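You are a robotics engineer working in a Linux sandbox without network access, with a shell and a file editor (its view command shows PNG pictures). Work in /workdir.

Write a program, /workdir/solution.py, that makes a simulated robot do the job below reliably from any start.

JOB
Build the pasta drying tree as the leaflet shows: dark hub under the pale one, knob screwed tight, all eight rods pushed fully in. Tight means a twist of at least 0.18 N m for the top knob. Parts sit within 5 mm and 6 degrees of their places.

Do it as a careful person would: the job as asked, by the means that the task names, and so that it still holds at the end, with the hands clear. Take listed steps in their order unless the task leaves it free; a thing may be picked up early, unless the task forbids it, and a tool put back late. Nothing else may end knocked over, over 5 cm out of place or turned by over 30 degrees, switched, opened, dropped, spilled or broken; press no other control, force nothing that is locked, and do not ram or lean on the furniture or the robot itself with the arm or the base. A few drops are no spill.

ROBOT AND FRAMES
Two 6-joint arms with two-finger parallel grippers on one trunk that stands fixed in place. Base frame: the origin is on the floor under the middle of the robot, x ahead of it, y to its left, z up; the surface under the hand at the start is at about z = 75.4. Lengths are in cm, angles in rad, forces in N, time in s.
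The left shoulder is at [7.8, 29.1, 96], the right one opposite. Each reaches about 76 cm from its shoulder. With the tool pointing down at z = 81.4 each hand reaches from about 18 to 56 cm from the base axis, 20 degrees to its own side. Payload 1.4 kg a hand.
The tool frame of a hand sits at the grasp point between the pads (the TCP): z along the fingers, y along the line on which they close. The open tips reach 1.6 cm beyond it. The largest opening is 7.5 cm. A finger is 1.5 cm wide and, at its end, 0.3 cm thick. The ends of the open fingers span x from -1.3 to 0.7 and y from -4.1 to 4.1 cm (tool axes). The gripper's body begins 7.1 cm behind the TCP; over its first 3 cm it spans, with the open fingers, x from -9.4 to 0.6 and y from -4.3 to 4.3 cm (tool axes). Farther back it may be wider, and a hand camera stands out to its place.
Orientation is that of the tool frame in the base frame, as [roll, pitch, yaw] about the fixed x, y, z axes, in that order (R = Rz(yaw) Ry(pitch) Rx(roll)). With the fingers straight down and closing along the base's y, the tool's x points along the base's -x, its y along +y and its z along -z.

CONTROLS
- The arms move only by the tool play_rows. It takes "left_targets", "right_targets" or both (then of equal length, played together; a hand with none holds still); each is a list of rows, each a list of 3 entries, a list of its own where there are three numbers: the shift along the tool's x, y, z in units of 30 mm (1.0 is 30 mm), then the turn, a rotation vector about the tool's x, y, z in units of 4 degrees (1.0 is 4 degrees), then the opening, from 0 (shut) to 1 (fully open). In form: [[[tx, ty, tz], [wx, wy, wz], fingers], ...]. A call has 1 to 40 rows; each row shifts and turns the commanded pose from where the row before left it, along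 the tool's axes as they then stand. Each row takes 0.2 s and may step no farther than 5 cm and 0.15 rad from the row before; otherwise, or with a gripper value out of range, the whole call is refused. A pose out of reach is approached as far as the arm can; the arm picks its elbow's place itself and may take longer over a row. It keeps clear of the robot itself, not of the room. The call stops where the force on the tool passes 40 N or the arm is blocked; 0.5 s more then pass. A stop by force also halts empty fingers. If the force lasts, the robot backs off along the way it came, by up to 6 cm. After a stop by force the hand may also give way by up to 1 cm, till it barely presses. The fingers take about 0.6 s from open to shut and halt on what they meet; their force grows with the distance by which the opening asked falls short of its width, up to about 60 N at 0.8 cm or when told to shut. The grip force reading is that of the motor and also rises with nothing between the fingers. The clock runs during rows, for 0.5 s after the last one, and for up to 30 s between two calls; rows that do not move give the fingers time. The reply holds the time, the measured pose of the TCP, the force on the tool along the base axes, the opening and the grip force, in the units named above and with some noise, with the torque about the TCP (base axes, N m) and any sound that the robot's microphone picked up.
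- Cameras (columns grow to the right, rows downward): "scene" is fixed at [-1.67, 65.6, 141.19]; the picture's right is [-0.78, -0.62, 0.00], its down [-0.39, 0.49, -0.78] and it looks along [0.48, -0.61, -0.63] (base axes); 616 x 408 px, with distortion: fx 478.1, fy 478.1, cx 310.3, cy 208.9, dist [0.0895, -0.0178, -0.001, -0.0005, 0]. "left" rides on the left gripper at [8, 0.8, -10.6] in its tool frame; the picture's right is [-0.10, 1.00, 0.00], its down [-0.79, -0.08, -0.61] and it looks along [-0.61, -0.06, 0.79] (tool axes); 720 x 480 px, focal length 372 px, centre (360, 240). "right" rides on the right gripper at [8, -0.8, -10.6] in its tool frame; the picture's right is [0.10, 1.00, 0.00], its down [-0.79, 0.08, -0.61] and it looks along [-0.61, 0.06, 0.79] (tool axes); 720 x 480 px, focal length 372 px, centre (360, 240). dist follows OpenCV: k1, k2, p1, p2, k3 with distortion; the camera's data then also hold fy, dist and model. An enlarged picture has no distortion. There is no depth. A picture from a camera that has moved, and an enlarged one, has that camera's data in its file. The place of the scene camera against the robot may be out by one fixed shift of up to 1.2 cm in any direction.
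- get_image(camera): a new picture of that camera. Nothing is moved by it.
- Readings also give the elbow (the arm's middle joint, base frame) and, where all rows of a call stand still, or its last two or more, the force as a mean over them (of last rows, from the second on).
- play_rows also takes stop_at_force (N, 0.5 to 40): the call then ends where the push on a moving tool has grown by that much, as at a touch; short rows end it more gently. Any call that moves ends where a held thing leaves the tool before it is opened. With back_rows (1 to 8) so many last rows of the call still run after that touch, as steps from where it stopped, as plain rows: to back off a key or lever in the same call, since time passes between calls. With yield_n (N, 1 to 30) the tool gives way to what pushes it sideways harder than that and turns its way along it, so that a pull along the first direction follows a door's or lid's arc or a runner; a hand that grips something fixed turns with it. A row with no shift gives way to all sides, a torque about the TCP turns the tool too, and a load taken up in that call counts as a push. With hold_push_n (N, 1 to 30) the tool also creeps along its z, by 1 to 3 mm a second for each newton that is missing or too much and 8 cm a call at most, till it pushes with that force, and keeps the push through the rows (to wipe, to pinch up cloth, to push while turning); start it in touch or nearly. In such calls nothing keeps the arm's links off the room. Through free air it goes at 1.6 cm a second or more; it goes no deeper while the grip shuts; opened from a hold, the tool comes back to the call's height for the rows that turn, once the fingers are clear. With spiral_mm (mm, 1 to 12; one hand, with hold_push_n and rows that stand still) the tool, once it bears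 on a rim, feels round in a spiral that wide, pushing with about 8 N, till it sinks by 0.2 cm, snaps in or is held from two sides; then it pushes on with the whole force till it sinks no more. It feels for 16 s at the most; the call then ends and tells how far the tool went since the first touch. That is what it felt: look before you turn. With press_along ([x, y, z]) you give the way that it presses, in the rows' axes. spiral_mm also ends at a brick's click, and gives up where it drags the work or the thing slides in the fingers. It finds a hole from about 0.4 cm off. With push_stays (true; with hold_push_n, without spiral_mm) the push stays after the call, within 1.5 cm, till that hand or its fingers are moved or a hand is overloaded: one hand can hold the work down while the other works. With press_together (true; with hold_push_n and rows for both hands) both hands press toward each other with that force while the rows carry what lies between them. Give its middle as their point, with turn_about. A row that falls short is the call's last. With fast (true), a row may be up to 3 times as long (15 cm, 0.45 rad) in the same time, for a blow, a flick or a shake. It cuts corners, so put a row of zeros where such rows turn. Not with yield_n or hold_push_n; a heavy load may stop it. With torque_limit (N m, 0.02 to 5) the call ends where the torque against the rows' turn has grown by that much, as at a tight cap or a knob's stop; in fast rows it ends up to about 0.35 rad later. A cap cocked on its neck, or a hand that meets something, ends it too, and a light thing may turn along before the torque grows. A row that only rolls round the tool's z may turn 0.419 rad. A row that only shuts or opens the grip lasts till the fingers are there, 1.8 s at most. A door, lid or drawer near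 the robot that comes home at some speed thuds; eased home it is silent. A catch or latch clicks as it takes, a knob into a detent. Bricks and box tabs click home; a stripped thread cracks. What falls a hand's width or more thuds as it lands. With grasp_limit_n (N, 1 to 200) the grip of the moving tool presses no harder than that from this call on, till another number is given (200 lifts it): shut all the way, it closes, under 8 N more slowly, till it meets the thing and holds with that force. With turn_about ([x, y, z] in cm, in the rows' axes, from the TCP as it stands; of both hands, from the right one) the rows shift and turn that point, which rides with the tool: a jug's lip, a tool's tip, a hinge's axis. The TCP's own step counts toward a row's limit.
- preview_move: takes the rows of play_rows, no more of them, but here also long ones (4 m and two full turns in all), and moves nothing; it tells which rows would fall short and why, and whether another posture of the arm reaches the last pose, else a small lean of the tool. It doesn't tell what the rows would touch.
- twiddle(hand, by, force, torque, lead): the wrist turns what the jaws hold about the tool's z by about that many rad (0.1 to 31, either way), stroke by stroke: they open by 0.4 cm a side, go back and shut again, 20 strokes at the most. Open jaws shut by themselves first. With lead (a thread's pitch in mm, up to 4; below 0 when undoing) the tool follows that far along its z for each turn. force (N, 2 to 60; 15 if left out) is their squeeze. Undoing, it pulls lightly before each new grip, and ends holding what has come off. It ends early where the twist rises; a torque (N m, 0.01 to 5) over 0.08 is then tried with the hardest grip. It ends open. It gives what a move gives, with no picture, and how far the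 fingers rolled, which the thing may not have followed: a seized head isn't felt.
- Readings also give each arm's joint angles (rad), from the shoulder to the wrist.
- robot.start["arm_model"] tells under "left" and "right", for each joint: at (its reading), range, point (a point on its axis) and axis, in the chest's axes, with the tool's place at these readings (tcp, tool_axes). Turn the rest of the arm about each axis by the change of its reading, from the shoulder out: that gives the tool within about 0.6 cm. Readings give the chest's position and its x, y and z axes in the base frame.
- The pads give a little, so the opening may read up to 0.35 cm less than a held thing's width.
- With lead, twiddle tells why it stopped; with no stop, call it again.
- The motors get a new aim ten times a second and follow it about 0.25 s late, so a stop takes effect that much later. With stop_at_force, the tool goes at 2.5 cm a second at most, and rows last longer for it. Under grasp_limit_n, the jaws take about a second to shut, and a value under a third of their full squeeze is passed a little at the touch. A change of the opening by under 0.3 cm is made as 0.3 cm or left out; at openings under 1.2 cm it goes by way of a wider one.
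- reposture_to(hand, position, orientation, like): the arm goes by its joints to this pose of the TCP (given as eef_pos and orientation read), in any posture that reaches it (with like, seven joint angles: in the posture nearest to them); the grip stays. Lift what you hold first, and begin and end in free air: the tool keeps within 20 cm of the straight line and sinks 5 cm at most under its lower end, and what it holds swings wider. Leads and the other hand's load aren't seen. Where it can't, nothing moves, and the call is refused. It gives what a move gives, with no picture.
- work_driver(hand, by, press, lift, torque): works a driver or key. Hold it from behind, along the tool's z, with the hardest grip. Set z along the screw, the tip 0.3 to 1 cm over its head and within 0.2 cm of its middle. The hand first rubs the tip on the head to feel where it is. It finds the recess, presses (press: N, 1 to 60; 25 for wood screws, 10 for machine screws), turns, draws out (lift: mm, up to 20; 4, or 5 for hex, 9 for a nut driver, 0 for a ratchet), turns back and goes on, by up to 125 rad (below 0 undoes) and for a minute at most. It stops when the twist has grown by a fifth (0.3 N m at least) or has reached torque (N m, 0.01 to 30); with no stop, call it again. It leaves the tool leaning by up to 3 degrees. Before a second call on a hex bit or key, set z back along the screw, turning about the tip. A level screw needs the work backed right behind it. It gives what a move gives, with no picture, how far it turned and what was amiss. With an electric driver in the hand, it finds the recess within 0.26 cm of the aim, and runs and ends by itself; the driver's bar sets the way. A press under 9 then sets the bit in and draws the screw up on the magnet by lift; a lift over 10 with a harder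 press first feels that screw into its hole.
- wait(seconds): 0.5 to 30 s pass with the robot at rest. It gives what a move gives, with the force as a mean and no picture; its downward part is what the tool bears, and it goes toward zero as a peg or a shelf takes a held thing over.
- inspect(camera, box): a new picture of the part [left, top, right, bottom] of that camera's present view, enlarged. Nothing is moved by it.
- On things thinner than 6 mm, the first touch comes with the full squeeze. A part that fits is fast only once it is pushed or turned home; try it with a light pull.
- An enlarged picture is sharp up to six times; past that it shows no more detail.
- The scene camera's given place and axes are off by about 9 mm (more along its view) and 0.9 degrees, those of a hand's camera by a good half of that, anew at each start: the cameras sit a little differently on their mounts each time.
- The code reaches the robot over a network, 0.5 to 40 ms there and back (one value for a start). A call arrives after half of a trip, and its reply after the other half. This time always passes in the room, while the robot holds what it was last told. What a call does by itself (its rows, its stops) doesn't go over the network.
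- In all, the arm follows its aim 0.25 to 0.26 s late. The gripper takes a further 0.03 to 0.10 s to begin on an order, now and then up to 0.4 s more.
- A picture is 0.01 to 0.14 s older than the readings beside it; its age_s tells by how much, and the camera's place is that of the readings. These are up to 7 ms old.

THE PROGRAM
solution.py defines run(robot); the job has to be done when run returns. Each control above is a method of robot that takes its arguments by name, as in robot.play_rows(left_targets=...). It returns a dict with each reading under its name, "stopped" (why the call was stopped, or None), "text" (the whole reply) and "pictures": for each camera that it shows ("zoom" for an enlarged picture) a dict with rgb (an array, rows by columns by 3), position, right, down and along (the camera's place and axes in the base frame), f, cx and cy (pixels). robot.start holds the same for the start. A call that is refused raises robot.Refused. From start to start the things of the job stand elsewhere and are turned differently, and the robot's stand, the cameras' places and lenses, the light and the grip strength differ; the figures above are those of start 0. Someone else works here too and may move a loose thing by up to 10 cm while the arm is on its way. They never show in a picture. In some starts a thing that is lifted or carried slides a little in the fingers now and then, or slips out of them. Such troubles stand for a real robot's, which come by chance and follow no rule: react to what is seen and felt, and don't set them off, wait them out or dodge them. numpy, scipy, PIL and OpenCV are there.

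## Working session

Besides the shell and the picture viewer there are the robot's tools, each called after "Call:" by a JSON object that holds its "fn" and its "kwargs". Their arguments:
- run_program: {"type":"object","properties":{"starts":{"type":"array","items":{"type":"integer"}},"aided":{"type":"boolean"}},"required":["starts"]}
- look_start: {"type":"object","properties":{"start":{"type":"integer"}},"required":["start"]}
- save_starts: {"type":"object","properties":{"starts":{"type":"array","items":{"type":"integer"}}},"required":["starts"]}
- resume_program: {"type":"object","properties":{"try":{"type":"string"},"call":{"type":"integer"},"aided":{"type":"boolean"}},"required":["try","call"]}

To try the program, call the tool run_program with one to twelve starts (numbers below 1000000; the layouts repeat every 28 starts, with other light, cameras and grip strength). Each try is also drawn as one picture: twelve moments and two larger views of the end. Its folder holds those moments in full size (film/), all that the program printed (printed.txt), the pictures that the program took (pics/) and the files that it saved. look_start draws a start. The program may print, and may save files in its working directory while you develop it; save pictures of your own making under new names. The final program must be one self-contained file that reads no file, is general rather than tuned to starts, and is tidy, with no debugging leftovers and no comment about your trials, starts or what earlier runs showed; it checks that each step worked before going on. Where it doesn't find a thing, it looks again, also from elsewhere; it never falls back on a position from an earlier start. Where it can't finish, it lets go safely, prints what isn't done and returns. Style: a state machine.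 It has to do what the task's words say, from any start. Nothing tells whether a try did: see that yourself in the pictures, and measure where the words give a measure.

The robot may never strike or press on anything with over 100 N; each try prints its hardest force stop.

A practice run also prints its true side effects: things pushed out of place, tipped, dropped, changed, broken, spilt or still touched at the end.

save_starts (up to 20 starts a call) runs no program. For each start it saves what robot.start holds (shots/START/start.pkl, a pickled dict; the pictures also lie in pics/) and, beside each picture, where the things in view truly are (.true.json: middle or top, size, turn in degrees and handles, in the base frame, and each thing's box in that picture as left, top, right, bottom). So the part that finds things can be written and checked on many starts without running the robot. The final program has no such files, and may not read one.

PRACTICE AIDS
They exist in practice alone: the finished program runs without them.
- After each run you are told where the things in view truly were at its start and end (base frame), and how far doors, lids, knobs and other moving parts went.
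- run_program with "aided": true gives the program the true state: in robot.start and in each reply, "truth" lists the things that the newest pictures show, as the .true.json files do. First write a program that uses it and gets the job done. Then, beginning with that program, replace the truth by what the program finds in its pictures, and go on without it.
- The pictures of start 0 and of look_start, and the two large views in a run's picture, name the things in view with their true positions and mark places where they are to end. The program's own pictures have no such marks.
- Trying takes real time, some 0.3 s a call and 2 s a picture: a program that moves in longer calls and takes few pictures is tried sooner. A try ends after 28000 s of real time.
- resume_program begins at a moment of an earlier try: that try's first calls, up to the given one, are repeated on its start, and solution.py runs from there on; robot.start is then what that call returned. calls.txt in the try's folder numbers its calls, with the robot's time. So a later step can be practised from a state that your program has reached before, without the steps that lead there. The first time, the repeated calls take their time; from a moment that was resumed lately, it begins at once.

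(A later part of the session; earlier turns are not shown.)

```bash
cd /workdir; cat src/l_job.py src/h_grip.py
```

```text
# ---------------------------------------------------------------- the job

State = enum.Enum("State", "SURVEY CHOOSE LOCATE GRASP REGRIP PRESENT INSERT SCREW VERIFY RECOVER FINISH DONE")
PATIENCE = 60
SURVEY_POSES = [(27, 31, 101, 0, 25), (25, 22, 108, 0, 40), (26, 36, 105, 20, 25), (28, 26, 104, -15, 15)]


class Job(Presser):
    """The state machine: each state is the method of its name, and returns the state that follows."""

    def __init__(self, robot):
        super().__init__(robot)
        self.post.assign(self.base, shift(z=COLLAR_TOP - SOCKET_DEPTH), SOCKET_DEPTH)
        for k, hub in enumerate(self.hubs):
            bottom = SHOULDER + k * HUB_THICK
            hub.assign(self.post, pose(rz(k * 45 * DEG), (0, 0, bottom + HUB_THICK / 2)), STUD_TOP - bottom)
        self.knob.assign(self.post, shift(z=SPIGOT_TOP + KNOB_HALF), STUD_TOP - SPIGOT_TOP)
        self.part, self.steps, self.retries, self.tight = None, 0, 0, False

    @property
    def arm(self):
        """The arm that holds a part, if any does."""
        return next((arm for arm in self.arms if arm.held), None)

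    def run(self, state=State.SURVEY):
        while state is not State.DONE:
            self.steps += 1
            if self.steps > PATIENCE:
                state = State.FINISH
            try:
                state = getattr(self, state.name.lower())()
            except (Trouble, ValueError, np.linalg.LinAlgError) as trouble:
                print(f"{state.name}: {trouble}")
                self.failures += 1
                self.retries += 1
                state = State.DONE if state is State.FINISH else State.RECOVER

    def survey(self):
        """Finds the board and the base from afar, and the small parts from nearby."""
        x, y, z, azimuth, tilt = SURVEY_POSES[self.failures % len(SURVEY_POSES)]
        for arm in self.arms:
            arm.relax()
        for arm in self.arms:
            arm.go(ik(arm.side, pose(aim(azimuth * SIDE[arm.side], tilt), (x, -y * SIDE[arm.side], z))))
        views = [self.view(eye) for eye in (None, *self.arms)]
        if not self.find_board(views):
            raise Trouble("the board is not seen")
        guesses = {part: part.local for part in (self.base, *self.small) if self.spot(views[1:], part)}
        for part in self.small:
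            part.lose()
        for part in self.small:
            if part in guesses:
                self.set_down(part, guesses[part])
            with contextlib.suppress(Trouble):
                self.seek(part)
        self.steps = self.failures = 0
        return State.CHOOSE

    def choose(self):
        """Picks the next part in the leaflet's order, and what has to be done with it."""
        todo = [part for part in self.parts if not part.fitted]
        if not self.board.known:
            return State.SURVEY
        if not todo:
            return State.FINISH
        if todo[0].kind is not ROD:
            self.part = todo[0]
        else:
            self.part = next((rod for rod in todo if rod.host), None) or self.next_rod()
        if self.arm and self.arm.held is self.part:
            return State.REGRIP if self.retries % 4 == 3 else State.PRESENT
        if self.part.begun:
            return State.SCREW if self.part is self.knob else State.GRASP
        return State.LOCATE

    def locate(self):
        """Makes sure where a loose part lies; one that was lost at its seat may have dropped into it."""
        part = self.part
        if not part.known and part.host and part.last is not None:
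            if norm(offset(part.home, part.last)[:3]) < part.depth + HOVER + 2 and self.seen_in_seat(part):
                return State.VERIFY
        for other in self.small if self.failures > 1 and not part.known else ():
            if other.parent is self.board:
                other.lose()
        if not part.known and part is self.post:
            self.check_stand()
        if not part.known or not part.shape.shaft:
            self.seek(part)
        if part is not self.base:
            return State.GRASP
        if part.last is not None:
            part.rename_axes(max(part.kind.spins, key=lambda spin: np.trace((inv(part.last) @ part.T @ spin)[:3, :3])))
        part.fitted = True
        return State.CHOOSE

    def grasp(self):
        """Takes the part by a grip that also serves at its seat, or else at a stopover."""
        part, self.retries = self.part, 0
        holds, target = self.holds(part), self.target(part)
        source = target if part.begun else self.source(part)
        _, hold = link(holds, *dict.fromkeys((source, target)))
        arm, grip = hold or self.detour(part, holds, target, source)[0]
        self.take(arm, part, source.best(arm, grip)[1] @ grip)
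        if source is target:
            return State.INSERT
        arm.slide(moved(arm.T, source.lift), 0.8)
        return State.PRESENT

    def regrip(self):
        """Lays the held part down where it can be taken by a better grip."""
        arm = self.arm
        self.lay_down(arm, self.detour(arm.held, [(0.0, arm, inv(arm.held.local))], self.target(arm.held))[1])
        return State.CHOOSE

    def present(self):
        """Carries the part to its seat and lines it up there."""
        arm, part = self.arm, self.part
        self.check_grip(arm)
        target = self.target(part)
        _, spin = target.best(arm, inv(part.local))
        if spin is None:
            return State.REGRIP
        part.rename_axes(inv(spin))
        before = part.local
        self.bring(arm, self.tool_for(part, part.depth + HOVER))
        self.sway()
        self.check_grip(arm, part.host)
        if norm(offset(before, part.local)[:3]) > 0.7 and target.cost(arm, target.T @ inv(part.local)) == np.inf:
            raise Trouble(f"the {part.name} has slid in the fingers")
        self.align(arm, part)
        return State.INSERT

    def insert(self):
        arm, part = self.arm, self.part
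        if part.kind is ROD:
            self.press(arm, part)
        else:
            newtons, step, bottom = (3.0, 0.5, KNOB_RISE + 0.35) if part is self.knob else (4.5, 0.9, 0.6)
            self.feed(arm, part, newtons, step, bottom)
            if part.height > bottom + 0.8 * (part is not self.knob):
                raise Trouble(f"the {part.name} sticks {part.height:.1f} cm short of its seat")
            self.release(arm, part.host, 0.05, 1)
        self.seen_in_seat(part)
        return State.VERIFY

    def screw(self):
        self.screw_down()
        self.tight = True
        self.seen_in_seat(self.knob)
        return State.VERIFY

    def verify(self):
        """Judges how the part was seen to sit."""
        part = self.part
        if not part.known:
            raise Trouble(f"the {part.name} is not in its seat")
        if part is self.knob and not self.tight:
            return State.SCREW
        if part.height > 0.33 + 0.05 * min(self.failures, 3):
            raise Trouble(f"the {part.name} stands {part.height:.2f} cm out of its seat")
        part.put(part.host, part.local @ shift(z=-part.height), (0.04, 0.04, 0.1), 0.7 * part.kind.turns)
        part.fitted, self.steps, self.failures = True, 0, 0
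        print(f"the {part.name} is in its place")
        return State.CHOOSE

    def recover(self):
        """Frees both hands, and makes sure that the tree still stands where it did."""
        self.free_hands()
        if self.base.fitted:
            self.spring_back()
            self.base.loosen((0.3, 0.3, 0), (0, 0, 2))
            if not any(self.look(eye, self.base) for eye in (*self.arms, None)):
                self.base.lose()
        return State.CHOOSE

    def free_hands(self):
        """Backs a held part out of its seat, opens the empty hands and sends them to rest."""
        self.call("wait", seconds=1.0)
        for arm in sorted(self.arms, key=lambda a: a.held is None):
            if arm.held and not self.grip_holds(arm, arm.held):
                arm.held.lose()
                arm.held = None
            if not arm.held and arm.opening == 0:
                arm.open_to(arm.gap + JAW_ROOM)
            with contextlib.suppress(Trouble):
                arm.relax()
                if arm.held and arm.held.host.known:
                    self.back_out(arm, arm.held)
                elif arm.clearance()(arm.q) < 1.5:
                    self.draw_back(arm)
        for arm in self.arms:
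            if not arm.held:
                with contextlib.suppress(Trouble):
                    arm.retire()

    def finish(self):
        """Lays down what is still held, takes the hands away and tells what is not done."""
        todo = [part.name for part in self.parts if not part.fitted]
        print("not in place: " + ", ".join(todo) if todo else "the tree is built")
        self.free_hands()
        arm = self.arm
        for drop in (0.0, 1.5, 4.0) if arm else ():
            spots = (s for s in self.stopovers(arm.held, drop) if s.best(arm, inv(arm.held.local))[0] < np.inf)
            for stopover in itertools.islice(spots, 3):
                with contextlib.suppress(Trouble):
                    self.lay_down(arm, stopover)
                if not arm.held:
                    arm.retire()
                    return State.DONE
        return State.DONE


def run(robot):
    Job(robot).run()
# ---------------------------------------------------------------- choosing grips, taking and releasing

STANDOFF, JAW_ROOM, HOVER = 4.5, 1.9, 3.0
NOTHING = (np.inf, None)


def cheaper(*choices):
    return min(choices, key=lambda choice: choice[0])


def cheapest(options, whole_cost):
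    """The best (cost, result) of some (least cost, option) pairs; a whole cost is worked out only where it matters."""
    best = NOTHING
    for least, option in sorted(options, key=lambda pair: pair[0]):
        if least >= best[0]:
            break
        best = cheaper(best, whole_cost(least, option))
    return best


def cramp(q):
    return 0.08 / (leeway(q) + 0.02) if leeway(q) > 0.02 else np.inf


def jaw_gap(part):
    return min(OPENING, part.kind.width + JAW_ROOM)


def ease(arm, room, poses, gap):
    """What it costs the hand to be at these poses: infinite where it does not get there or touches something."""
    cost = 0.0
    for T in poses:
        q = arm.posture(T, 0.025 if arm.held else 0.04)
        if q is None:
            return np.inf
        balls = arm.balls(q, gap)
        balls[:, 3] += np.minimum(0.05 * norm(balls[:, :3] - T[:3, 3]), 0.8) / (1 + arm.rig.failures + 0.5 * bool(arm.held))
        clear = min(room.clearance(balls), own_room(arm.side, q))
        if clear < 0.05:
            return np.inf
        cost = max(cost, cramp(q) + 0.1 / (min(clear, 1.0) + 0.1))
    return cost


class Station:
    """A pose at which a part is taken or left, the way out of it, and what each grip costs there."""

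    def __init__(self, rig, part, T, lift):
        self.rig, self.part, self.T, self.lift = rig, part, T, lift
        self.room, self.options, self.choices = rig.room([part]), {}, {}

    def toll(self, arm, tool, q):
        """What this sort of station adds to the cost of a tool pose."""
        return 0.0

    def cost(self, arm, tool):
        cost = ease(arm, self.room, [tool, moved(tool, self.lift), tool @ shift(z=-STANDOFF)], jaw_gap(self.part))
        return cost + self.toll(arm, tool, arm.posture(tool)) if cost < np.inf else cost

    def spins(self, arm, grip):
        """(least cost, spin) for the part's symmetries under which the arm reaches the grip."""
        key = arm, grip.tobytes()
        if key not in self.options:
            self.options[key] = []
            for spin, tool in zip(self.part.kind.spins, self.T @ self.part.kind.spins @ grip):
                q = arm.posture(tool, 0.025) if tool[2, 2] < 0.5 else None
                if q is not None:
                    self.options[key].append((cramp(q) + self.toll(arm, tool, q), spin))
        return self.options[key]

    def least(self, arm, grip):
        return min((cost for cost, _ in self.spins(arm, grip)), default=np.inf)

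    def best(self, arm, grip):
        key = arm, grip.tobytes()
        if key not in self.choices:
            self.choices[key] = cheapest(self.spins(arm, grip), lambda _, spin: (self.cost(arm, self.T @ spin @ grip), spin))
        return self.choices[key]


class Resting(Station):
    """A station at which the part lies loose, or is let go just over that; the jaws should close level there."""

    def __init__(self, rig, part, local, drop=0.0, lift=2.0):
        super().__init__(rig, part, moved(rig.board.T @ local, drop * UP), lift * UP)
        self.local = local

    def toll(self, arm, tool, q):
        return 5 * tool[2, 1] ** 2 if abs(tool[2, 1]) < 0.55 else np.inf


def link(holds, *stations):
    """The best (cost, (arm, grip)) of some (cost, arm, grip) holds that serves at all these stations."""
    def total(cost, arm, grip, price):
        for station in stations:
            cost += price(station, arm, grip) if cost < np.inf else 0.0
        return cost

    options = [(total(*hold, Station.least), hold) for hold in holds]
    return cheapest(options, lambda _, hold: (total(*hold, lambda s, a, g: s.best(a, g)[0]), hold[1:]))


class Handler(Scout):
    """Takes parts and lets them go."""

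    def holds(self, part):
        return [(cost + self.whim(), arm, grip) for arm in self.arms for cost, grip in part.kind.grips]

    def source(self, part):
        return Resting(self, part, inv(self.board.T) @ part.T, lift=6.0 if part is self.post else 2.0)

    def stopovers(self, part, drop=0.0):
        """Free places at which the part could lie, in no order: on the board, or for a rod on the racks."""
        room = self.clutter(part)
        for local in self.rng.permutation(RACK_PLACES) if part.kind is ROD else ():
            if room.clearance(placed(self.board.T @ local, part.shape.balls) + (0, 0, 1.5, 1.3)) > 0:
                yield Resting(self, part, local, drop)
        for _ in range(600):
            R = part.kind.rests[self.rng.integers(len(part.kind.rests))]
            xy = (self.rng.uniform(-15, 5), self.rng.uniform(-36, 36))
            local = pose(R, (*xy, np.ptp(part.shape.corners @ R[2]) / 2) - R @ part.kind.middle)
            under = self.ground((apply(local, part.shape.corners)[:, None, :2] + square(0.5)).reshape(-1, 2))
            wide = level(level(placed(local, part.shape.balls)[:, :2], 2.6), 2.5)
            if not under.any() and room.clearance(placed(self.board.T, wide)) > 0:
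                yield Resting(self, part, local, drop)

    def detour(self, part, holds, target, *sources):
        """The best (arm, grip) hold and stopover for getting a part to its target with a change of grip."""
        best = NOTHING
        first = [hold for hold in holds if all(s.best(*hold[1:])[0] < np.inf for s in sources)]
        second = [hold for hold in self.holds(part) if target.best(*hold[1:])[0] < np.inf]
        for count, stopover in enumerate(self.stopovers(part, 0.0 if sources else 0.2 * min(1 + self.failures, 4))):
            if best[0] < 1.5 + count / 10:
                break
            cost, hold = link(first, stopover, *sources)
            if cost < best[0]:
                best = cheaper(best, (cost + min(link(second, stopover, target)[0], 15.0), (hold, stopover)))
        if best is NOTHING:
            raise Trouble(f"no grip gets the {part.name} to its place")
        return best[1]

    def bring(self, arm, T):
        """Moves a hand to a pose, with the other arm out of the way."""
        q, = arm.postures([T])
        self.make_way(arm, arm.bulk(q))
        arm.go(q)

    def grip_holds(self, arm, part):
        return abs(arm.gap - part.kind.width + 0.1) < 0.35

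    def stand_before(self, arm, part, grip):
        arm.open_to(jaw_gap(part))
        self.bring(arm, part.T @ grip @ shift(z=-STANDOFF))

    def clasp(self, arm, part, grip, newtons=200):
        arm.settle(part.T @ grip, within=0.3)
        arm.shut(newtons)
        if not self.grip_holds(arm, part):
            raise Trouble(f"the fingers missed the {part.name}")

    def take(self, arm, part, grip):
        """Grips the part where the hand's camera shows it."""
        self.stand_before(arm, part, grip)
        if not part.begun:
            part.loosen((0.3, 0.3, 0.03), (0.3, 0.3, 2), part.place)
        if not self.look(arm, part, around=[]):
            part.lose()
            raise Trouble(f"the {part.name} is not where it was")
        self.clasp(arm, part, grip)
        part.hand_over(arm, 0.15, 1.5)
        arm.held = part

    def check_grip(self, arm, *others):
        """Finds the held part anew, as it may have slid or turned between the fingers."""
        part = arm.held
        for wider in (1, 2.5):
            part.loosen((0.9 * wider, 0.03, 0.9 * wider), (0.5, 5.0 * wider, 0.5), np.zeros(3))
            if self.grip_holds(arm, part) and part in self.look(arm, part, *others, around=[]):
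                return
        raise Trouble(f"the {part.name} is not seen in the hand")

    def let_go(self, arm, gap):
        """Opens the hand without a jerk."""
        arm.play([arm.command(arm.q)])
        arm.open_to(gap)

    def draw_back(self, arm):
        """Draws the hand back along its fingers, as far as the arm allows."""
        postures = (arm.posture(T) for T in between(arm.T, arm.T @ shift(z=-STANDOFF), 1.2))
        arm.play(arm.led([arm.q, *itertools.takewhile(lambda q: q is not None, postures)]))

    def release(self, arm, parent, cm, degrees):
        part, arm.held = arm.held, None
        part.hand_over(parent, cm, degrees)
        self.let_go(arm, jaw_gap(part))
        self.draw_back(arm)

    def lay_down(self, arm, stopover):
        part = arm.held
        part.rename_axes(inv(stopover.best(arm, inv(part.local))[1]))
        self.bring(arm, moved(stopover.T, stopover.lift) @ inv(part.local))
        with contextlib.suppress(Trouble):
            self.check_grip(arm)
        arm.settle(moved(stopover.T, 0.4 * UP) @ inv(part.local), within=0.3)
        arm.slide(moved(stopover.T, -0.25 * UP) @ inv(part.local), 0.3)
        self.release(arm, self.board, 0.3, 3)
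        self.set_down(part, stopover.local)
```

```bash
cd /workdir; cat src/f_arm.py src/c_belief.py; cat dev/t38.py dev/off.py
```

```text
# ---------------------------------------------------------------- driving the arms

FRICTION = np.array([0.17, 0.33, 0.25, 0.25, 0.27, 0.2]) * DEG
STIFFNESS = np.array([8000.0, 8000.0, 8000.0, 1000.0, 1000.0, 1000.0])
WIGGLE = (1.5, 1.5, -1.3, -1.3, 0.0)
TREMBLE = (*np.repeat([2.7, -2.2, 1.8, -1.45, 1.15, -0.85, 0.6], 2), 0.0)


class Trouble(Exception):
    """A step did not work."""


def read_posture(reply, side):
    """The joint angles, sharpened by the finer reading of the tool's pose."""
    q = np.delete(reply[side + "_joint angles"], 2)
    T = pose(Rotation.from_euler("xyz", reply[side + "_orientation"]).as_matrix(), reply[side + "_eef_pos"])
    trust = np.array([0.04, 0.04, 0.04, 0.8, 0.8, 0.8])
    J = jacobian(side, q) * trust[:, None]
    return q + np.linalg.solve(J.T @ J + np.eye(6), J.T @ (trust * offset(fk(side, q), T)))


class Arm(Hand):
    """One arm: what it was last told, how far friction makes its joints trail that, and what it holds."""

    def __init__(self, rig, side):
        super().__init__(rig.belief, side, read_posture(rig.reply, side))
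        self.rig, self.aimed, self.opening, self.held = rig, self.q.copy(), 1.0, None
        self.bias = np.zeros(6)
        self.mount = true_mount(side, rig.reply["pictures"][side])
        self.rest = ik(side, pose(aim(0, 25), (27, -31 * SIDE[side], 101)))
        self.aside = self.rest - (55 * DEG, 0, 0, 0, 0, 0)

    def reading(self, name):
        return np.array(self.rig.reply[f"{self.side}_{name}"])

    def balls(self, q, gap=None):
        hand = hand_balls(round(self.gap if gap is None else gap, 1))
        return np.vstack([placed(self.at(q), hand), arm_balls(self.side, q)])

    def bulk(self, q):
        load = [placed(self.at(q) @ self.held.local, self.held.shape.balls)] if self.held else []
        return np.vstack([self.balls(q)] + load)

    def clearance(self, busy=()):
        """The arm's clearance as a function of its posture: from the other arm too, also at its `busy` postures."""
        other = self.rig.other(self)
        balls = np.vstack([other.balls(other.q)] + [other.balls(q, OPENING) for q in busy])
        read = np.vstack([read_balls(other.side, q) for q in (other.q, *busy)])
        room = self.rig.room([self.held], balls)
        return lambda q: min(room.clearance(self.bulk(q)), own_room(self.side, q) + 1.0,
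                             space_between(read_balls(self.side, q), read) + 2.0)

    def rows(self, commands):
        poses = [fk(self.side, q) for q in (self.aimed, *commands)]
        steps = [offset(a, b) for a, b in zip(poses, poses[1:])]
        return [[(d[:3] / 3).tolist(), (d[3:] / (4 * DEG)).tolist(), self.opening] for d in steps]

    def relax(self, done=False):
        """Commands the arm to be where it is, unless the robot has done so by itself."""
        q, T = self.q.copy(), fk(self.side, self.q)
        if not done:
            self.rig.call("reposture_to", hand=self.side, position=T[:3, 3].tolist(), like=np.insert(q, 2, 0).tolist(),
                          orientation=Rotation.from_matrix(T[:3, :3]).as_euler("xyz").tolist())
        self.aimed = q

    def play(self, commands, **options):
        self.rig.play({self: commands}, **options)

    def strain(self, q, force, point, torque=np.zeros(3)):
        """How far the soft joints have to be commanded beyond q to exert a force at a point and a torque (N cm)."""
        _, points, axes = chain(self.side, self.true_angles(q))
        return (cross(axes, point - apply(self.end_errors()[0], points)) @ force + axes @ torque) / STIFFNESS

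    def command(self, q):
        """What holds the arm and its load at q."""
        if self.held is None:
            return q + self.bias
        return q + self.bias + self.strain(q, self.held.kind.weight * UP, apply(self.at(q) @ self.held.local, self.held.kind.middle))

    def led(self, postures):
        """Commands that lead each moving joint by as much as it will trail."""
        lead, last, commands = np.clip(self.aimed - self.command(self.q), -FRICTION, FRICTION), self.q, []
        for q in postures:
            moves = np.abs(q - last) > 0.1 * DEG
            lead, last = np.where(moves, np.sign(q - last) * FRICTION, lead), np.where(moves, q, last)
            commands.append(self.command(last) + lead)
        return commands

    def shaken(self, command, pattern):
        """A tremble about a command, upward first, that frees the joints from friction and hardly moves the TCP."""
        J = fk(self.side, command)[:3, :3] @ jacobian(self.side, command)[:3]
        swing = min((FRICTION * (1, *signs) for signs in itertools.product((1, -1), repeat=5)), key=lambda d: norm(J @ d))
        return [command + k * math.copysign(1, J[2] @ swing) * swing for k in pattern]

    def paced(self, corners):
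        """Rows along straight lines between postures, slow at both ends."""
        rows = [corners[0]]
        for a, b in zip(corners, corners[1:]):
            t, length = 0.0, travel(a, b)
            while t < length:
                speed = np.abs(jacobian(self.side, rows[-1]) @ (b - a) / length)
                step = min(3.6 / norm(speed[:3]), 0.115 / (norm(speed[3:]) + 1e-9), 6.0)
                t = min(length, t + min(step, 1.5 + 0.6 * t, 0.7 + 0.5 * (length - t)))
                rows.append(a + (b - a) * t / length)
        return rows[1:] or corners[-1:]

    def postures(self, poses):
        postures = [self.posture(T) for T in poses]
        if any(q is None for q in postures):
            raise Trouble(f"a place is out of the {self.side} arm's reach")
        return postures

    def slide(self, T, step=1.2):
        """Goes to T in a straight line."""
        self.play(self.led(self.postures(between(self.T, T, step))))

    def settle(self, T, point=(0, 0, 0), within=0.15):
        """Comes to rest at T, till that point of the tool's frame is so near its place."""
        for _ in range(3):
            *way, q = self.postures(between(self.T, T))
            self.play([self.command(p) for p in way] + self.shaken(self.command(q), TREMBLE))
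            if norm(offset(self.T, T)[:3]) > 0.9:
                raise Trouble(f"something is in the {self.side} hand's way")
            self.bias = self.bias + 0.6 * (q - self.q)
            if norm(apply(self.T, point) - apply(T, point)) < within:
                break

    def go(self, goal):
        """Goes to a posture by a way that keeps clear of everything."""
        ways = (route(self.q, goal, self.rest, self.clearance(), margin, self.rig.rng) for margin in (2.0, 1.2))
        corners = next(filter(None, ways), None)
        if corners is None:
            raise Trouble(f"no clear way for the {self.side} arm")
        self.bias = self.bias * math.exp(-travel(self.q, goal) / 20)
        self.play(self.led(self.paced(corners)))

    def retire(self, balls=()):
        """Goes to rest, or farther aside where that would be near something or near these balls."""
        self.go(self.rest if self.rig.room([self.held], balls).clearance(self.bulk(self.rest)) > 5 else self.aside)

    def open_to(self, gap):
        self.opening = min(1.0, gap / OPENING)
        self.play([self.aimed])

    def shut(self, newtons=200):
        self.opening = 0.0
        self.play([self.aimed], grasp_limit_n=newtons)


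class Rig:
    """The robot with its cameras, and the things that it knows of."""

    def __init__(self, robot):
        self.robot, self.reply, self.belief = robot, robot.start, Belief()
        self.rng, self.failures = self.belief.rng, 0
        self.arms = [Arm(self, side) for side in SIDE]
        self.left, self.right = self.arms
        self.tripod = Frame(self.belief, "scene camera")
        self.tripod.put(None, given_pose(robot.start["pictures"]["scene"]), 1.0, 0.7)
        self.surroundings = surroundings_shape()
        self.board = Frame(self.belief, "board", board_shape())
        self.base, self.post = Part(self.belief, "base", BASE), Part(self.belief, "post", POST)
        self.hubs = [Part(self.belief, "dark hub", DARK_HUB), Part(self.belief, "pale hub", PALE_HUB)]
        self.knob = Part(self.belief, "knob", KNOB)
        self.rods = [Part(self.belief, f"rod {k + 1}", ROD) for k in range(8)]
        self.small = [*self.hubs, self.knob]
        self.parts = [self.base, self.post, *self.small, *self.rods]

    @property
    def things(self):
        return [t for t in (self.board, *self.parts) if t.known]

    def other(self, arm):
        return self.left if arm is self.right else self.right

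    def whim(self):
        """A random cost that makes other choices likely once a step has failed."""
        return 0.4 * min(self.failures, 4) * self.rng.random()

    def call(self, control, **arguments):
        try:
            self.reply = getattr(self.robot, control)(**arguments)
        except self.robot.Refused as refusal:
            raise Trouble(f"the robot refused: {refusal}")
        for arm in self.arms:
            arm.turn_to(read_posture(self.reply, arm.side))
            arm.gap = float(arm.reading("finger_gap"))

    def spaced(self, commands):
        """The same commands, with more between them where a row would be too long."""
        tracks = {arm: np.array([arm.aimed, *postures]) for arm, postures in commands.items()}
        steps = np.array([[offset(fk(arm.side, a), fk(arm.side, b)) for a, b in zip(track, track[1:])]
                          for arm, track in tracks.items()])
        counts = np.maximum(norm(steps[..., :3]) / 4.5, norm(steps[..., 3:]) / 0.145).max(0).astype(int) + 1
        return {arm: [a + (b - a) * (k + 1) / n for a, b, n in zip(track, track[1:], counts) for k in range(n)]
                for arm, track in tracks.items()}

    def play(self, commands, **options):
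        """Plays each arm's list of commanded postures, one a row."""
        commands = self.spaced(commands)
        for i in range(0, max(map(len, commands.values())), 40):
            rows = {arm.side + "_targets": arm.rows(postures[i:i + 40]) for arm, postures in commands.items()}
            self.call("play_rows", **rows, **options)
            for arm, postures in commands.items():
                arm.aimed = postures[i:i + 40][-1]
            why = self.reply["stopped"] or ("out of reach" in self.reply["text"] and "a place was out of reach")
            if why:
                for arm in commands:
                    arm.relax("commanded pose is now the measured one" in self.reply["text"])
                raise Trouble(f"a move was cut short: {why}")

    def in_reach(self, commands):
        rows = {arm.side + "_targets": arm.rows(postures) for arm, postures in commands.items()}
        return "fall short" not in self.robot.preview_move(**rows)["text"]

    def clutter(self, but):
        return Room([(t.shape, t.T) for t in self.things if t is not but])

    def room(self, but, balls=()):
        shapes = [(t.shape, t.T) for t in self.things if t not in but]
        return Room(shapes + [(self.surroundings, self.board.T)] if shapes else [], balls)

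    def view(self, arm, picture=None, around=()):
        """A picture from an arm's camera or (None) the scene's, enlarged around some points if given."""
        name = arm.side if arm else "scene"
        frame, mount = (arm, arm.mount) if arm else (self.tripod, np.eye(4))
        if len(around):
            first = self.robot.start["pictures"][name]
            P, size = apply(inv(frame.T @ mount), around), np.array(first["rgb"].shape[1::-1])
            uv = ((first["cx"], first["cy"]) + first["f"] * P[:, :2] / np.maximum(P[:, 2:], 1)).clip(0, size)
            half = size * np.clip(((np.ptp(uv, axis=0) + 30) / size).max(), 0.25, 1) / 2
            middle = ((uv.min(0) + uv.max(0)) / 2).clip(half, size - half)
            picture = self.robot.inspect(camera=name, box=[*map(float, middle - half), *map(float, middle + half)])
            picture = picture["pictures"]["zoom"]
        elif picture is None:
            picture = self.robot.get_image(camera=name)["pictures"][name]
        return View(picture, frame, mount, self.arms)


# ---------------------------------------------------------------- what is believed about where things are


class Belief:
    """One Gaussian over the errors of both arms' readings and of every thing's pose."""

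    def __init__(self):
        self.x, self.cov, self.rng = np.zeros(0), np.zeros((0, 0)), np.random.default_rng(1)

    def enrol(self, sigmas):
        slot = slice(len(self.x), len(self.x) + len(sigmas))
        self.x = np.r_[self.x, np.zeros(len(sigmas))]
        self.cov = block_diag(self.cov, np.diag(np.square(sigmas)))
        return slot

    def fade(self, slot, keep, sigmas):
        """Keeps that share of what is known about the slot and adds fresh doubt."""
        self.x[slot] *= keep
        self.cov[slot] *= keep
        self.cov[:, slot] *= keep
        self.cov[slot, slot] += np.diag(np.square(sigmas))

    def variance(self, slope):
        return slope @ self.cov @ slope

    def learn(self, slope, miss, sigma):
        """Takes in one measurement, which is `miss` more than was believed."""
        gain = self.cov @ slope / (self.variance(slope) + sigma ** 2)
        self.x, self.cov = self.x + gain * miss, self.cov - np.outer(gain, self.cov @ slope)


class Frame:
    """An uncertain pose that rides on its parent frame."""

    def __init__(self, belief, name, shape=None):
        self.belief, self.name, self.shape = belief, name, shape
        self.slot = belief.enrol(np.zeros(6))
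        self.parent = self.anchor = None

    def put(self, parent, local, cm, degrees):
        self.parent, self.anchor = parent, local
        self.belief.fade(self.slot, 0.0, spread(cm, degrees))

    def loosen(self, cm, degrees, pivot=None):
        """Allows for a move of about that size: along the frame's own axes, or the parent's about a pivot there."""
        C = np.eye(6) if pivot is None else carry(shift(*pivot * -1) @ self.local)
        self.belief.cov[self.slot, self.slot] += C * spread(cm, degrees) ** 2 @ C.T

    @property
    def known(self):
        return self.anchor is not None and (self.parent is None or self.parent.known)

    @property
    def local(self):
        return nudge(self.anchor, self.belief.x[self.slot])

    @property
    def T(self):
        return self.local if self.parent is None else self.parent.T @ self.local

    def slope(self):
        """The frame's nudge for a change of each of the belief's numbers."""
        J = np.zeros((6, len(self.belief.x))) if self.parent is None else carry(self.local) @ self.parent.slope()
        J[:, self.slot] += np.eye(6)
        return J


class Part(Frame):
    """A part, and its place (seat) on another part (host), which it enters by `depth` against its own z axis."""

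    def __init__(self, belief, name, kind):
        super().__init__(belief, name, kind.shape)
        self.kind, self.fitted, self.last = kind, False, None
        self.host, self.seat, self.depth = None, None, 0.0

    def assign(self, host, seat, depth):
        self.host, self.seat, self.depth = host, seat, depth

    def lose(self):
        """Forgets where the part is, but not where it was last."""
        self.last = self.T if self.known else self.last
        self.anchor, self.fitted = None, False

    @property
    def begun(self):
        return self.known and self.parent is self.host

    @property
    def home(self):
        return self.host.T @ self.seat

    @property
    def height(self):
        """How far the part is out of its seat."""
        return offset(self.home, self.T)[2]

    @property
    def place(self):
        """The part's middle in its parent's frame."""
        return apply(self.local, self.kind.middle)

    @property
    def tip(self):
        return apply(self.T, self.kind.tip)

    def doubt(self):
        """How unsure the tip's place against the host is, as a step in the sideways direction that is known least."""
        J = carry(shift(*self.kind.tip)) @ (self.slope() - carry(inv(self.host.T) @ self.T) @ self.host.slope())
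        values, vectors = np.linalg.eigh(J[:2] @ self.belief.cov @ J[:2].T)
        return self.T[:3, :2] @ vectors[:, 1] * math.sqrt(abs(values[1]))

    def doubt_of_height(self):
        return math.sqrt(abs(self.belief.cov[self.slot, self.slot][2, 2]))

    def hand_over(self, parent, cm, degrees):
        """Lets the part ride on another frame from where it is now."""
        self.put(parent, inv(parent.T) @ self.T, cm, degrees * self.kind.turns)

    def rename_axes(self, spin):
        """Turns the frame by one of the part's symmetries."""
        C, self.anchor = carry(spin), self.local @ spin
        self.belief.x[self.slot] = 0
        self.belief.cov[self.slot] = C @ self.belief.cov[self.slot]
        self.belief.cov[:, self.slot] = self.belief.cov[:, self.slot] @ C.T


class Hand:
    """The true pose of a hand: the joints' readings, corrected for their errors as the cameras show them."""

    MIDDLE = np.array([0.0, 0.6, 1.5, 0.6, 1.57, 0.0])
    DRIFT = np.array([0.2, 0.25, 0.3, 0.35, 0.35, 0.35]) * DEG
    PLAY = 0.2 * DEG
    known = True
    KILOGRAMS = np.array([[1.0], [0.8], [0.4], [0.7]]) * (np.arange(6) < np.array([[2], [3], [5], [6]]))

    def __init__(self, belief, side, q):
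        self.belief, self.side, self.q = belief, side, q
        self.gap, self.slack = OPENING, np.zeros(6)
        zeros, gains = np.array([1.5, 2.5, 3, 3, 3, 4]) * DEG, np.full(6, 0.006)
        sag, play = np.array([0, 0.08, 0.12, 0.4, 0.4, 0.4]) * DEG, np.array([0.15, 0.05, 0.05, 0.05, 0.1, 0.1]) * DEG
        self.joints = belief.enrol(np.r_[zeros, gains, sag, play, self.DRIFT])
        self.ends = belief.enrol(np.r_[spread(0.4, 0.3), spread(0.15, 0.4)])
        self.foot = shift(6.0, -30.0 * SIDE[side], 96.0)

    def turn_to(self, q):
        travel = q - self.q
        self.q, self.slack = q, np.clip(self.slack - travel / self.PLAY, -1, 1)
        keep = math.exp(-norm(travel) / 3 - (norm(travel) / 0.8) ** 2 - 0.001)
        self.belief.fade(slice(self.joints.stop - 6, self.joints.stop), keep, self.DRIFT * math.sqrt(1 - keep ** 2))

    def loosen(self, cm, degrees):
        """Allows for a passing error of the hand's pose of about that size."""
        J, slot = jacobian(self.side, self.q), slice(self.joints.stop - 6, self.joints.stop)
        back = np.linalg.solve(J.T @ (J / spread(cm, degrees)[:, None] ** 2) + np.eye(6) / (2 * DEG) ** 2, np.eye(6))
        self.belief.cov[slot, slot] += back

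    def error_terms(self, q):
        """For each joint: its zero, its gain, the weight that it bears, its play and its drift."""
        T, points, axes = chain(self.side, q)
        arms = np.array([points[2], points[3], points[4], apply(T, (-4.4, 0, -9))])[:, None] - points
        load = 0.098 * (self.KILOGRAMS * (arms[..., 0] * axes[:, 1] - arms[..., 1] * axes[:, 0])).sum(0)
        return np.array([np.ones(6), q - self.MIDDLE, load, self.slack, np.ones(6)])

    def true_angles(self, q):
        return q + (self.error_terms(q) * self.belief.x[self.joints].reshape(5, 6)).sum(0)

    def end_errors(self):
        """How the arm's foot and its tool are off."""
        ends = self.belief.x[self.ends]
        return nudge(self.foot, ends[:6]) @ inv(self.foot), nudge(np.eye(4), ends[6:])

    def at(self, q):
        foot, tool = self.end_errors()
        return foot @ fk(self.side, self.true_angles(q)) @ tool

    def posture(self, T, room=0.0):
        """The readings at which the hand truly is at T, if it gets there with that much leeway."""
        foot, tool = self.end_errors()
        q = wanted = ik(self.side, inv(foot) @ T @ inv(tool))
        if wanted is None or leeway(wanted) < room - 0.15:
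            return None
        for _ in range(2):
            q = q + wanted - self.true_angles(q)
        return q if leeway(q) >= room else None

    @property
    def T(self):
        return self.at(self.q)

    @property
    def shape(self):
        return hand_shape(round(self.gap, 1))

    def slope(self):
        J = np.zeros((6, len(self.belief.x)))
        true = self.true_angles(self.q)
        J[:, self.joints] = np.tile(jacobian(self.side, true), 5) * self.error_terms(self.q).ravel()
        J[:, self.ends] = np.hstack([carry(inv(self.foot) @ fk(self.side, true)), np.eye(6)])
        return J


# replay helper looks at held parts; lateral error against the host after the look
from off import *
import sys,re
NAMES={'post':'post','dark hub':'dark hub','pale hub':'pale hub','knob':'knob'}
E=[]
for run in sorted(r.split('/')[-1] for a in sys.argv[1:] for r in glob.glob(f'/workdir/runs/{a}*')):
    g,views,files=opened(run);st=None;todo=[]
    for l in open(f'/workdir/runs/{run}/printed.txt'):
        m=re.match(r'== (\w+) ',l)
        if m: st=m[1]
        m=re.match(r'  #(\d+) look (left|right) f(\d+)',l)
        if m and st=='PRESENT' and int(m[3])>380 and 'rod' in l.split('|')[1]: todo.append(int(m[1]))
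    for c in todo:
        g,v=load(run,c);p=g.arm and g.arm.held
        if not p or v.frame is g.arm: continue
        host=[t for t in g.truth if p.host.name in t['name']];rods=[t for t in g.truth if 'rod' in t['name']]
        if not host or not rods: continue
        def err():
            d=p.T[:3,3]-p.host.T[:3,3];e=min((np.array(t['centre'])-host[0]['centre']-d for t in rods),key=norm)
            return norm(e@p.T[:3,:2])
        e0=err();seen=g.examine(v,p.host,p);f=Fit(g.belief,v,g.things);f.refine((1,));f.undo()
        E.append(err())
        if err()>0.45 and err()<4 or f.share(p)<0.7 and f.sought.get(p,0)>9: print(run[9:],c,p.name,f'err {e0:.2f} -> {err():.2f} doubt {norm(p.doubt()):.2f} share {f.share(p):.2f}/{f.sought.get(p)}',p in seen,flush=True)
    opened.cache_clear()
E=np.array(E);E=E[E<4];print(len(E),np.percentile(E,[50,75,90,95]))
"""Offline access to the state and picture at each view of a run: g,view=load(run,call)."""
from lib import *
exec(open('/workdir/dev/harness.py').read().split('def run(robot)')[0].replace('Scout.examine=examine','').replace('Rig.call=call',''))
class Still:
    class Refused(Exception): pass
@functools.lru_cache(None)
def opened(run):
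    d=glob.glob(f'/workdir/runs/{run}*')[0];views={}
    with open(d+'/views.pkl','rb') as f:
        while True:
            try: v=pickle.load(f);views[v[0]]=v
            except EOFError: break
    r=Still();r.start=pickle.load(open(d+'/start.pkl','rb'));cls=[c for c in globals().values() if isinstance(c,type) and issubclass(c,Rig)]
    g=max(cls,key=lambda c:len(c.__mro__))(r)
    files=[f for f in sorted(glob.glob(d+'/pics/*.png'),key=lambda f:int(os.path.basename(f).split('_')[0])) if not os.path.basename(f).startswith('000_')]
    return g,views,files
def load(run,call):
    g,views,files=opened(run);_,side,pic,blob,truth=views[call];unstate(g,zlib.decompress(blob));i=sorted(views).index(call)
    for f in files[i:]+files[:i]:
        rgb=np.ascontiguousarray(cv2.imread(f)[...,::-1])
        if zlib.crc32(rgb.tobytes())==pic['rgb']: break
    else: raise KeyError('no picture')
    g.truth=truth
    return g,g.view(getattr(g,side) if side else None,dict(pic,rgb=rgb))
def show(ims,cols=2,w=720,labels=None): mont(ims,'/tmp/a.jpg',cols=cols,w=w,labels=labels or [str(i) for i in range(len(ims))])
def snap(run,tag):
    g,_,_=opened(run);unstate(g,open(glob.glob(f'/workdir/runs/{run}*')[0]+f'/snap_{tag}.pkl','rb').read());return g
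```

```bash
cd /workdir/dev; time python3 t38.py 026_start57 026_start71 026_start78 026_start76 026_start59 026_start77; sed -n 1,135p ../src/b_shapes.py
```

```text
57 378 rod 5 err 1.07 -> 0.59 doubt 0.40 share 0.86/56 True
57 381 rod 5 err 1.10 -> 0.64 doubt 0.43 share 0.80/60 True
57 506 rod 6 err 0.17 -> 0.13 doubt 0.27 share 0.61/36 True
59 497 rod 6 err 0.31 -> 0.11 doubt 0.18 share 0.59/40 True
59 717 rod 8 err 0.06 -> 0.79 doubt 0.38 share 0.99/40 True
59 721 rod 8 err 0.04 -> 0.04 doubt 0.06 share 0.70/50 True
71 603 rod 3 err 1.07 -> 0.73 doubt 0.37 share 0.97/35 True
71 607 rod 3 err 0.99 -> 0.68 doubt 0.36 share 0.97/44 True
71 661 rod 3 err 1.02 -> 0.65 doubt 0.37 share 0.97/35 True
76 454 rod 6 err 0.17 -> 0.22 doubt 0.17 share 0.57/39 True
76 459 rod 6 err 0.11 -> 0.11 doubt 0.12 share 0.66/49 True
76 744 rod 8 err 0.16 -> 0.63 doubt 0.37 share 0.99/55 True
76 747 rod 8 err 0.09 -> 0.57 doubt 0.35 share 0.96/73 True
77 487 rod 5 err 0.69 -> 0.56 doubt 0.30 share 0.89/49 True
77 835 rod 8 err 0.35 -> 1.04 doubt 0.36 share 0.98/50 True
78 480 rod 6 err 0.20 -> 0.17 doubt 0.18 share 0.68/39 True
78 489 rod 6 err 0.11 -> 0.12 doubt 0.11 share 0.45/97 False
78 492 rod 6 err 0.14 -> 0.12 doubt 0.15 share 0.59/74 True
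78 496 rod 6 err 0.17 -> 0.17 doubt 0.15 share 0.31/92 False
78 499 rod 6 err 0.22 -> 0.23 doubt 0.14 share 0.53/47 False
78 502 rod 6 err 0.18 -> 0.18 doubt 0.12 share 0.50/63 False
78 574 rod 6 err 0.15 -> 0.12 doubt 0.19 share 0.68/37 True
78 840 rod 8 err 0.08 -> 0.12 doubt 0.07 share 0.64/41 True
148 [0.16 0.24 0.32 0.59]
# ---------------------------------------------------------------- the shapes of things

EDGE_STEP = 0.04
BOARD_Z, BOARD_THICK, BOARD_HALF = 76.6, 1.2, (16.0, 38.0)
COLLAR_TOP, SOCKET_DEPTH = 4.7, 3.5
SHOULDER, SPIGOT_TOP, STUD_TOP = 21.5, 27.1, 28.5
HUB_HALF, HUB_THICK, HOLE_DEPTH = 2.8, 2.8, 1.8
ROD_HALF, KNOB_HALF = 8.0, 1.6
LEAFLET_LEAN = 24 * DEG
RING = np.array([rz(k * 18 * DEG)[:2, 0] for k in range(20)])
STAND = shift(10.0, -32.0)
NOTCHES = [pose(ry(90 * DEG), (-6.0, s * (21.5 + 4.2 * k), 1.5)) for s in (1, -1) for k in range(4)]
RACK_PLACES = [pose(ry(90 * DEG), (x, s * (21.5 + 2.1 * k), 1.5)) for x in (-6.0, -4.4) for s in (1, -1) for k in range(7)]


def square(half, half_y=None):
    return np.array([[1, 1], [-1, 1], [-1, -1], [1, -1]]) * (half, half_y or half)


def level(outline, z):
    return np.c_[outline, np.full(len(outline), z)]


def box(x0, x1, y0, y1, z0, z1):
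    return np.array(list(itertools.product((x0, x1), (y0, y1), (z0, z1))), float)


class Shape:
    """A rigid thing: its sharp edges, its round flanks, the solids that hide them and its bulk.

    A slender thing also has a shaft: its bare ends (height, outward direction) and points round its girth.
    """

    def __init__(self):
        self.points, self.tangents, self.corners = np.zeros((3, 0, 3))
        self.counts = np.zeros(0, int)
        self.tubes, self.solids, self.blocks, self.shaft = [], [], [], None

    def add(self, points, tangents):
        self.points = np.vstack([self.points, points])
        self.tangents = np.vstack([self.tangents, tangents])
        self.counts = np.r_[self.counts, np.arange(len(points)) - len(points) // 2]

    def line(self, a, b):
        length = norm(b - a)
        trim = min(0.12, 0.3 * length)
        s = np.arange(trim, length - trim, EDGE_STEP)[:, None]
        self.add(a + s * unit(b - a), np.tile(unit(b - a), (len(s), 1)))

    def loop(self, corners):
        for a, b in zip(corners, np.roll(corners, -1, 0)):
            self.line(a, b)

    def circle(self, T, radius):
        a = np.arange(0, 2 * math.pi, EDGE_STEP / radius)
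        ring = np.c_[np.cos(a), np.sin(a), 0 * a]
        self.add(apply(T, radius * ring), cross(UP, ring) @ T[:3, :3].T)

    def solid(self, corners):
        self.corners = np.vstack([self.corners, corners])
        middle = corners.mean(0)
        planes = np.unique(ConvexHull(corners).equations.round(6), axis=0)
        self.solids.append((middle, norm(corners - middle).max(), planes))

    def block(self, middle, half_x, half_y, half_z, radius=0.0):
        self.blocks.append((shift(*middle), (half_x - radius, half_y - radius, half_z, radius)))

    def prism(self, outline, z0, z1, ends=(True, True), radius=0.0):
        low, high = level(outline, z0), level(outline, z1)
        for a, b in zip(low, high):
            self.line(a, b)
        for ring in itertools.compress((low, high), ends):
            self.loop(ring)
        self.solid(np.vstack([low, high]))
        self.block((*outline.mean(0), (z0 + z1) / 2), *np.ptp(outline, axis=0) / 2, (z1 - z0) / 2, radius)

    def tube(self, z0, z1, r0, r1, ends=(True, True)):
        self.tubes.append((z0, z1, r0, r1))
        self.solid(np.vstack([level(r0 * RING, z0), level(r1 * RING, z1)]))
        self.block((0, 0, (z0 + z1) / 2), r0, r0, (z1 - z0) / 2, r0)
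        for z, r in itertools.compress(((z0, r0), (z1, r1)), ends):
            self.circle(shift(z=z), r)

    def width(self):
        """The size by which a picture tells how far off the thing is."""
        return np.median(np.ptp(np.vstack([self.corners, self.points]), axis=0))

    def balls(self):
        """Balls (x, y, z, radius) that fill the bulk."""
        balls = []
        for T, (x, y, z, radius) in self.blocks:
            halves = np.array([x + radius, y + radius, z])
            r = halves.min()
            rows = [np.linspace(r - h, h - r, 1 + math.ceil(1.5 * (h - r) / r)) for h in halves]
            balls.append(level(apply(T, list(itertools.product(*rows))), r))
        return np.vstack(balls)

    def edges(self, eye, angle):
        """Edge samples about `angle` apart as seen from `eye`: points and tangents."""
        rays = self.points - eye
        seen = norm(cross(self.tangents, rays)) / np.square(rays).sum(1)
        every = 2 ** np.round(np.log2(np.clip(angle / (EDGE_STEP * seen + 1e-9), 1, 512))).astype(int)
        keep = self.counts % every == 0
        out = [(self.points[keep], self.tangents[keep])]
        reach, bearing = math.hypot(eye[0], eye[1]), math.atan2(eye[1], eye[0])
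        for z0, z1, r0, r1 in self.tubes:
            c = (r0 + (r1 - r0) * (eye[2] - z0) / (z1 - z0)) / max(reach, 1e-6)
            for sign in (-1, 1) if abs(c) < 0.95 else ():
                a = bearing + sign * math.acos(c)
                low, high = [np.array([r * math.cos(a), r * math.sin(a), z]) for z, r in ((z0, r0), (z1, r1))]
                n = round(math.acos(min(1.0, unit(low - eye) @ unit(high - eye))) / angle)
                p = low + (np.arange(n)[:, None] + 0.5) / max(n, 1) * (high - low)
                out.append((p, np.tile(unit(high - low), (n, 1))))
        return [np.vstack(column) for column in zip(*out)]

    def hides(self, eye, points, margin):
        hidden = np.zeros(len(points), bool)
        rays = points - eye
        lengths = np.square(rays).sum(1)
        for middle, radius, planes in self.solids:
            t = np.clip(rays @ (middle - eye) / lengths, 0, 1)
            near = np.flatnonzero(norm(eye - middle + t[:, None] * rays) < radius + 0.3)
            if len(near):
                slope = rays[near] @ planes[:, :3].T
                t = (margin - planes[:, :3] @ eye - planes[:, 3]) / np.where(np.abs(slope) < 1e-9, 1e-9, slope)
                enter, leave = np.where(slope < 0, t, 0.0).max(1), np.where(slope >= 0, t, 1.0).min(1)
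                hidden[near] |= np.maximum(enter, 0.0) < np.minimum(leave, 1.0)
        return hidden


def board_shape():
    shape = Shape()
    shape.prism(square(15.85, 37.92), -BOARD_THICK, 0, (False, True))
real	5m9.907s
user	5m5.074s
sys	0m0.472s
```

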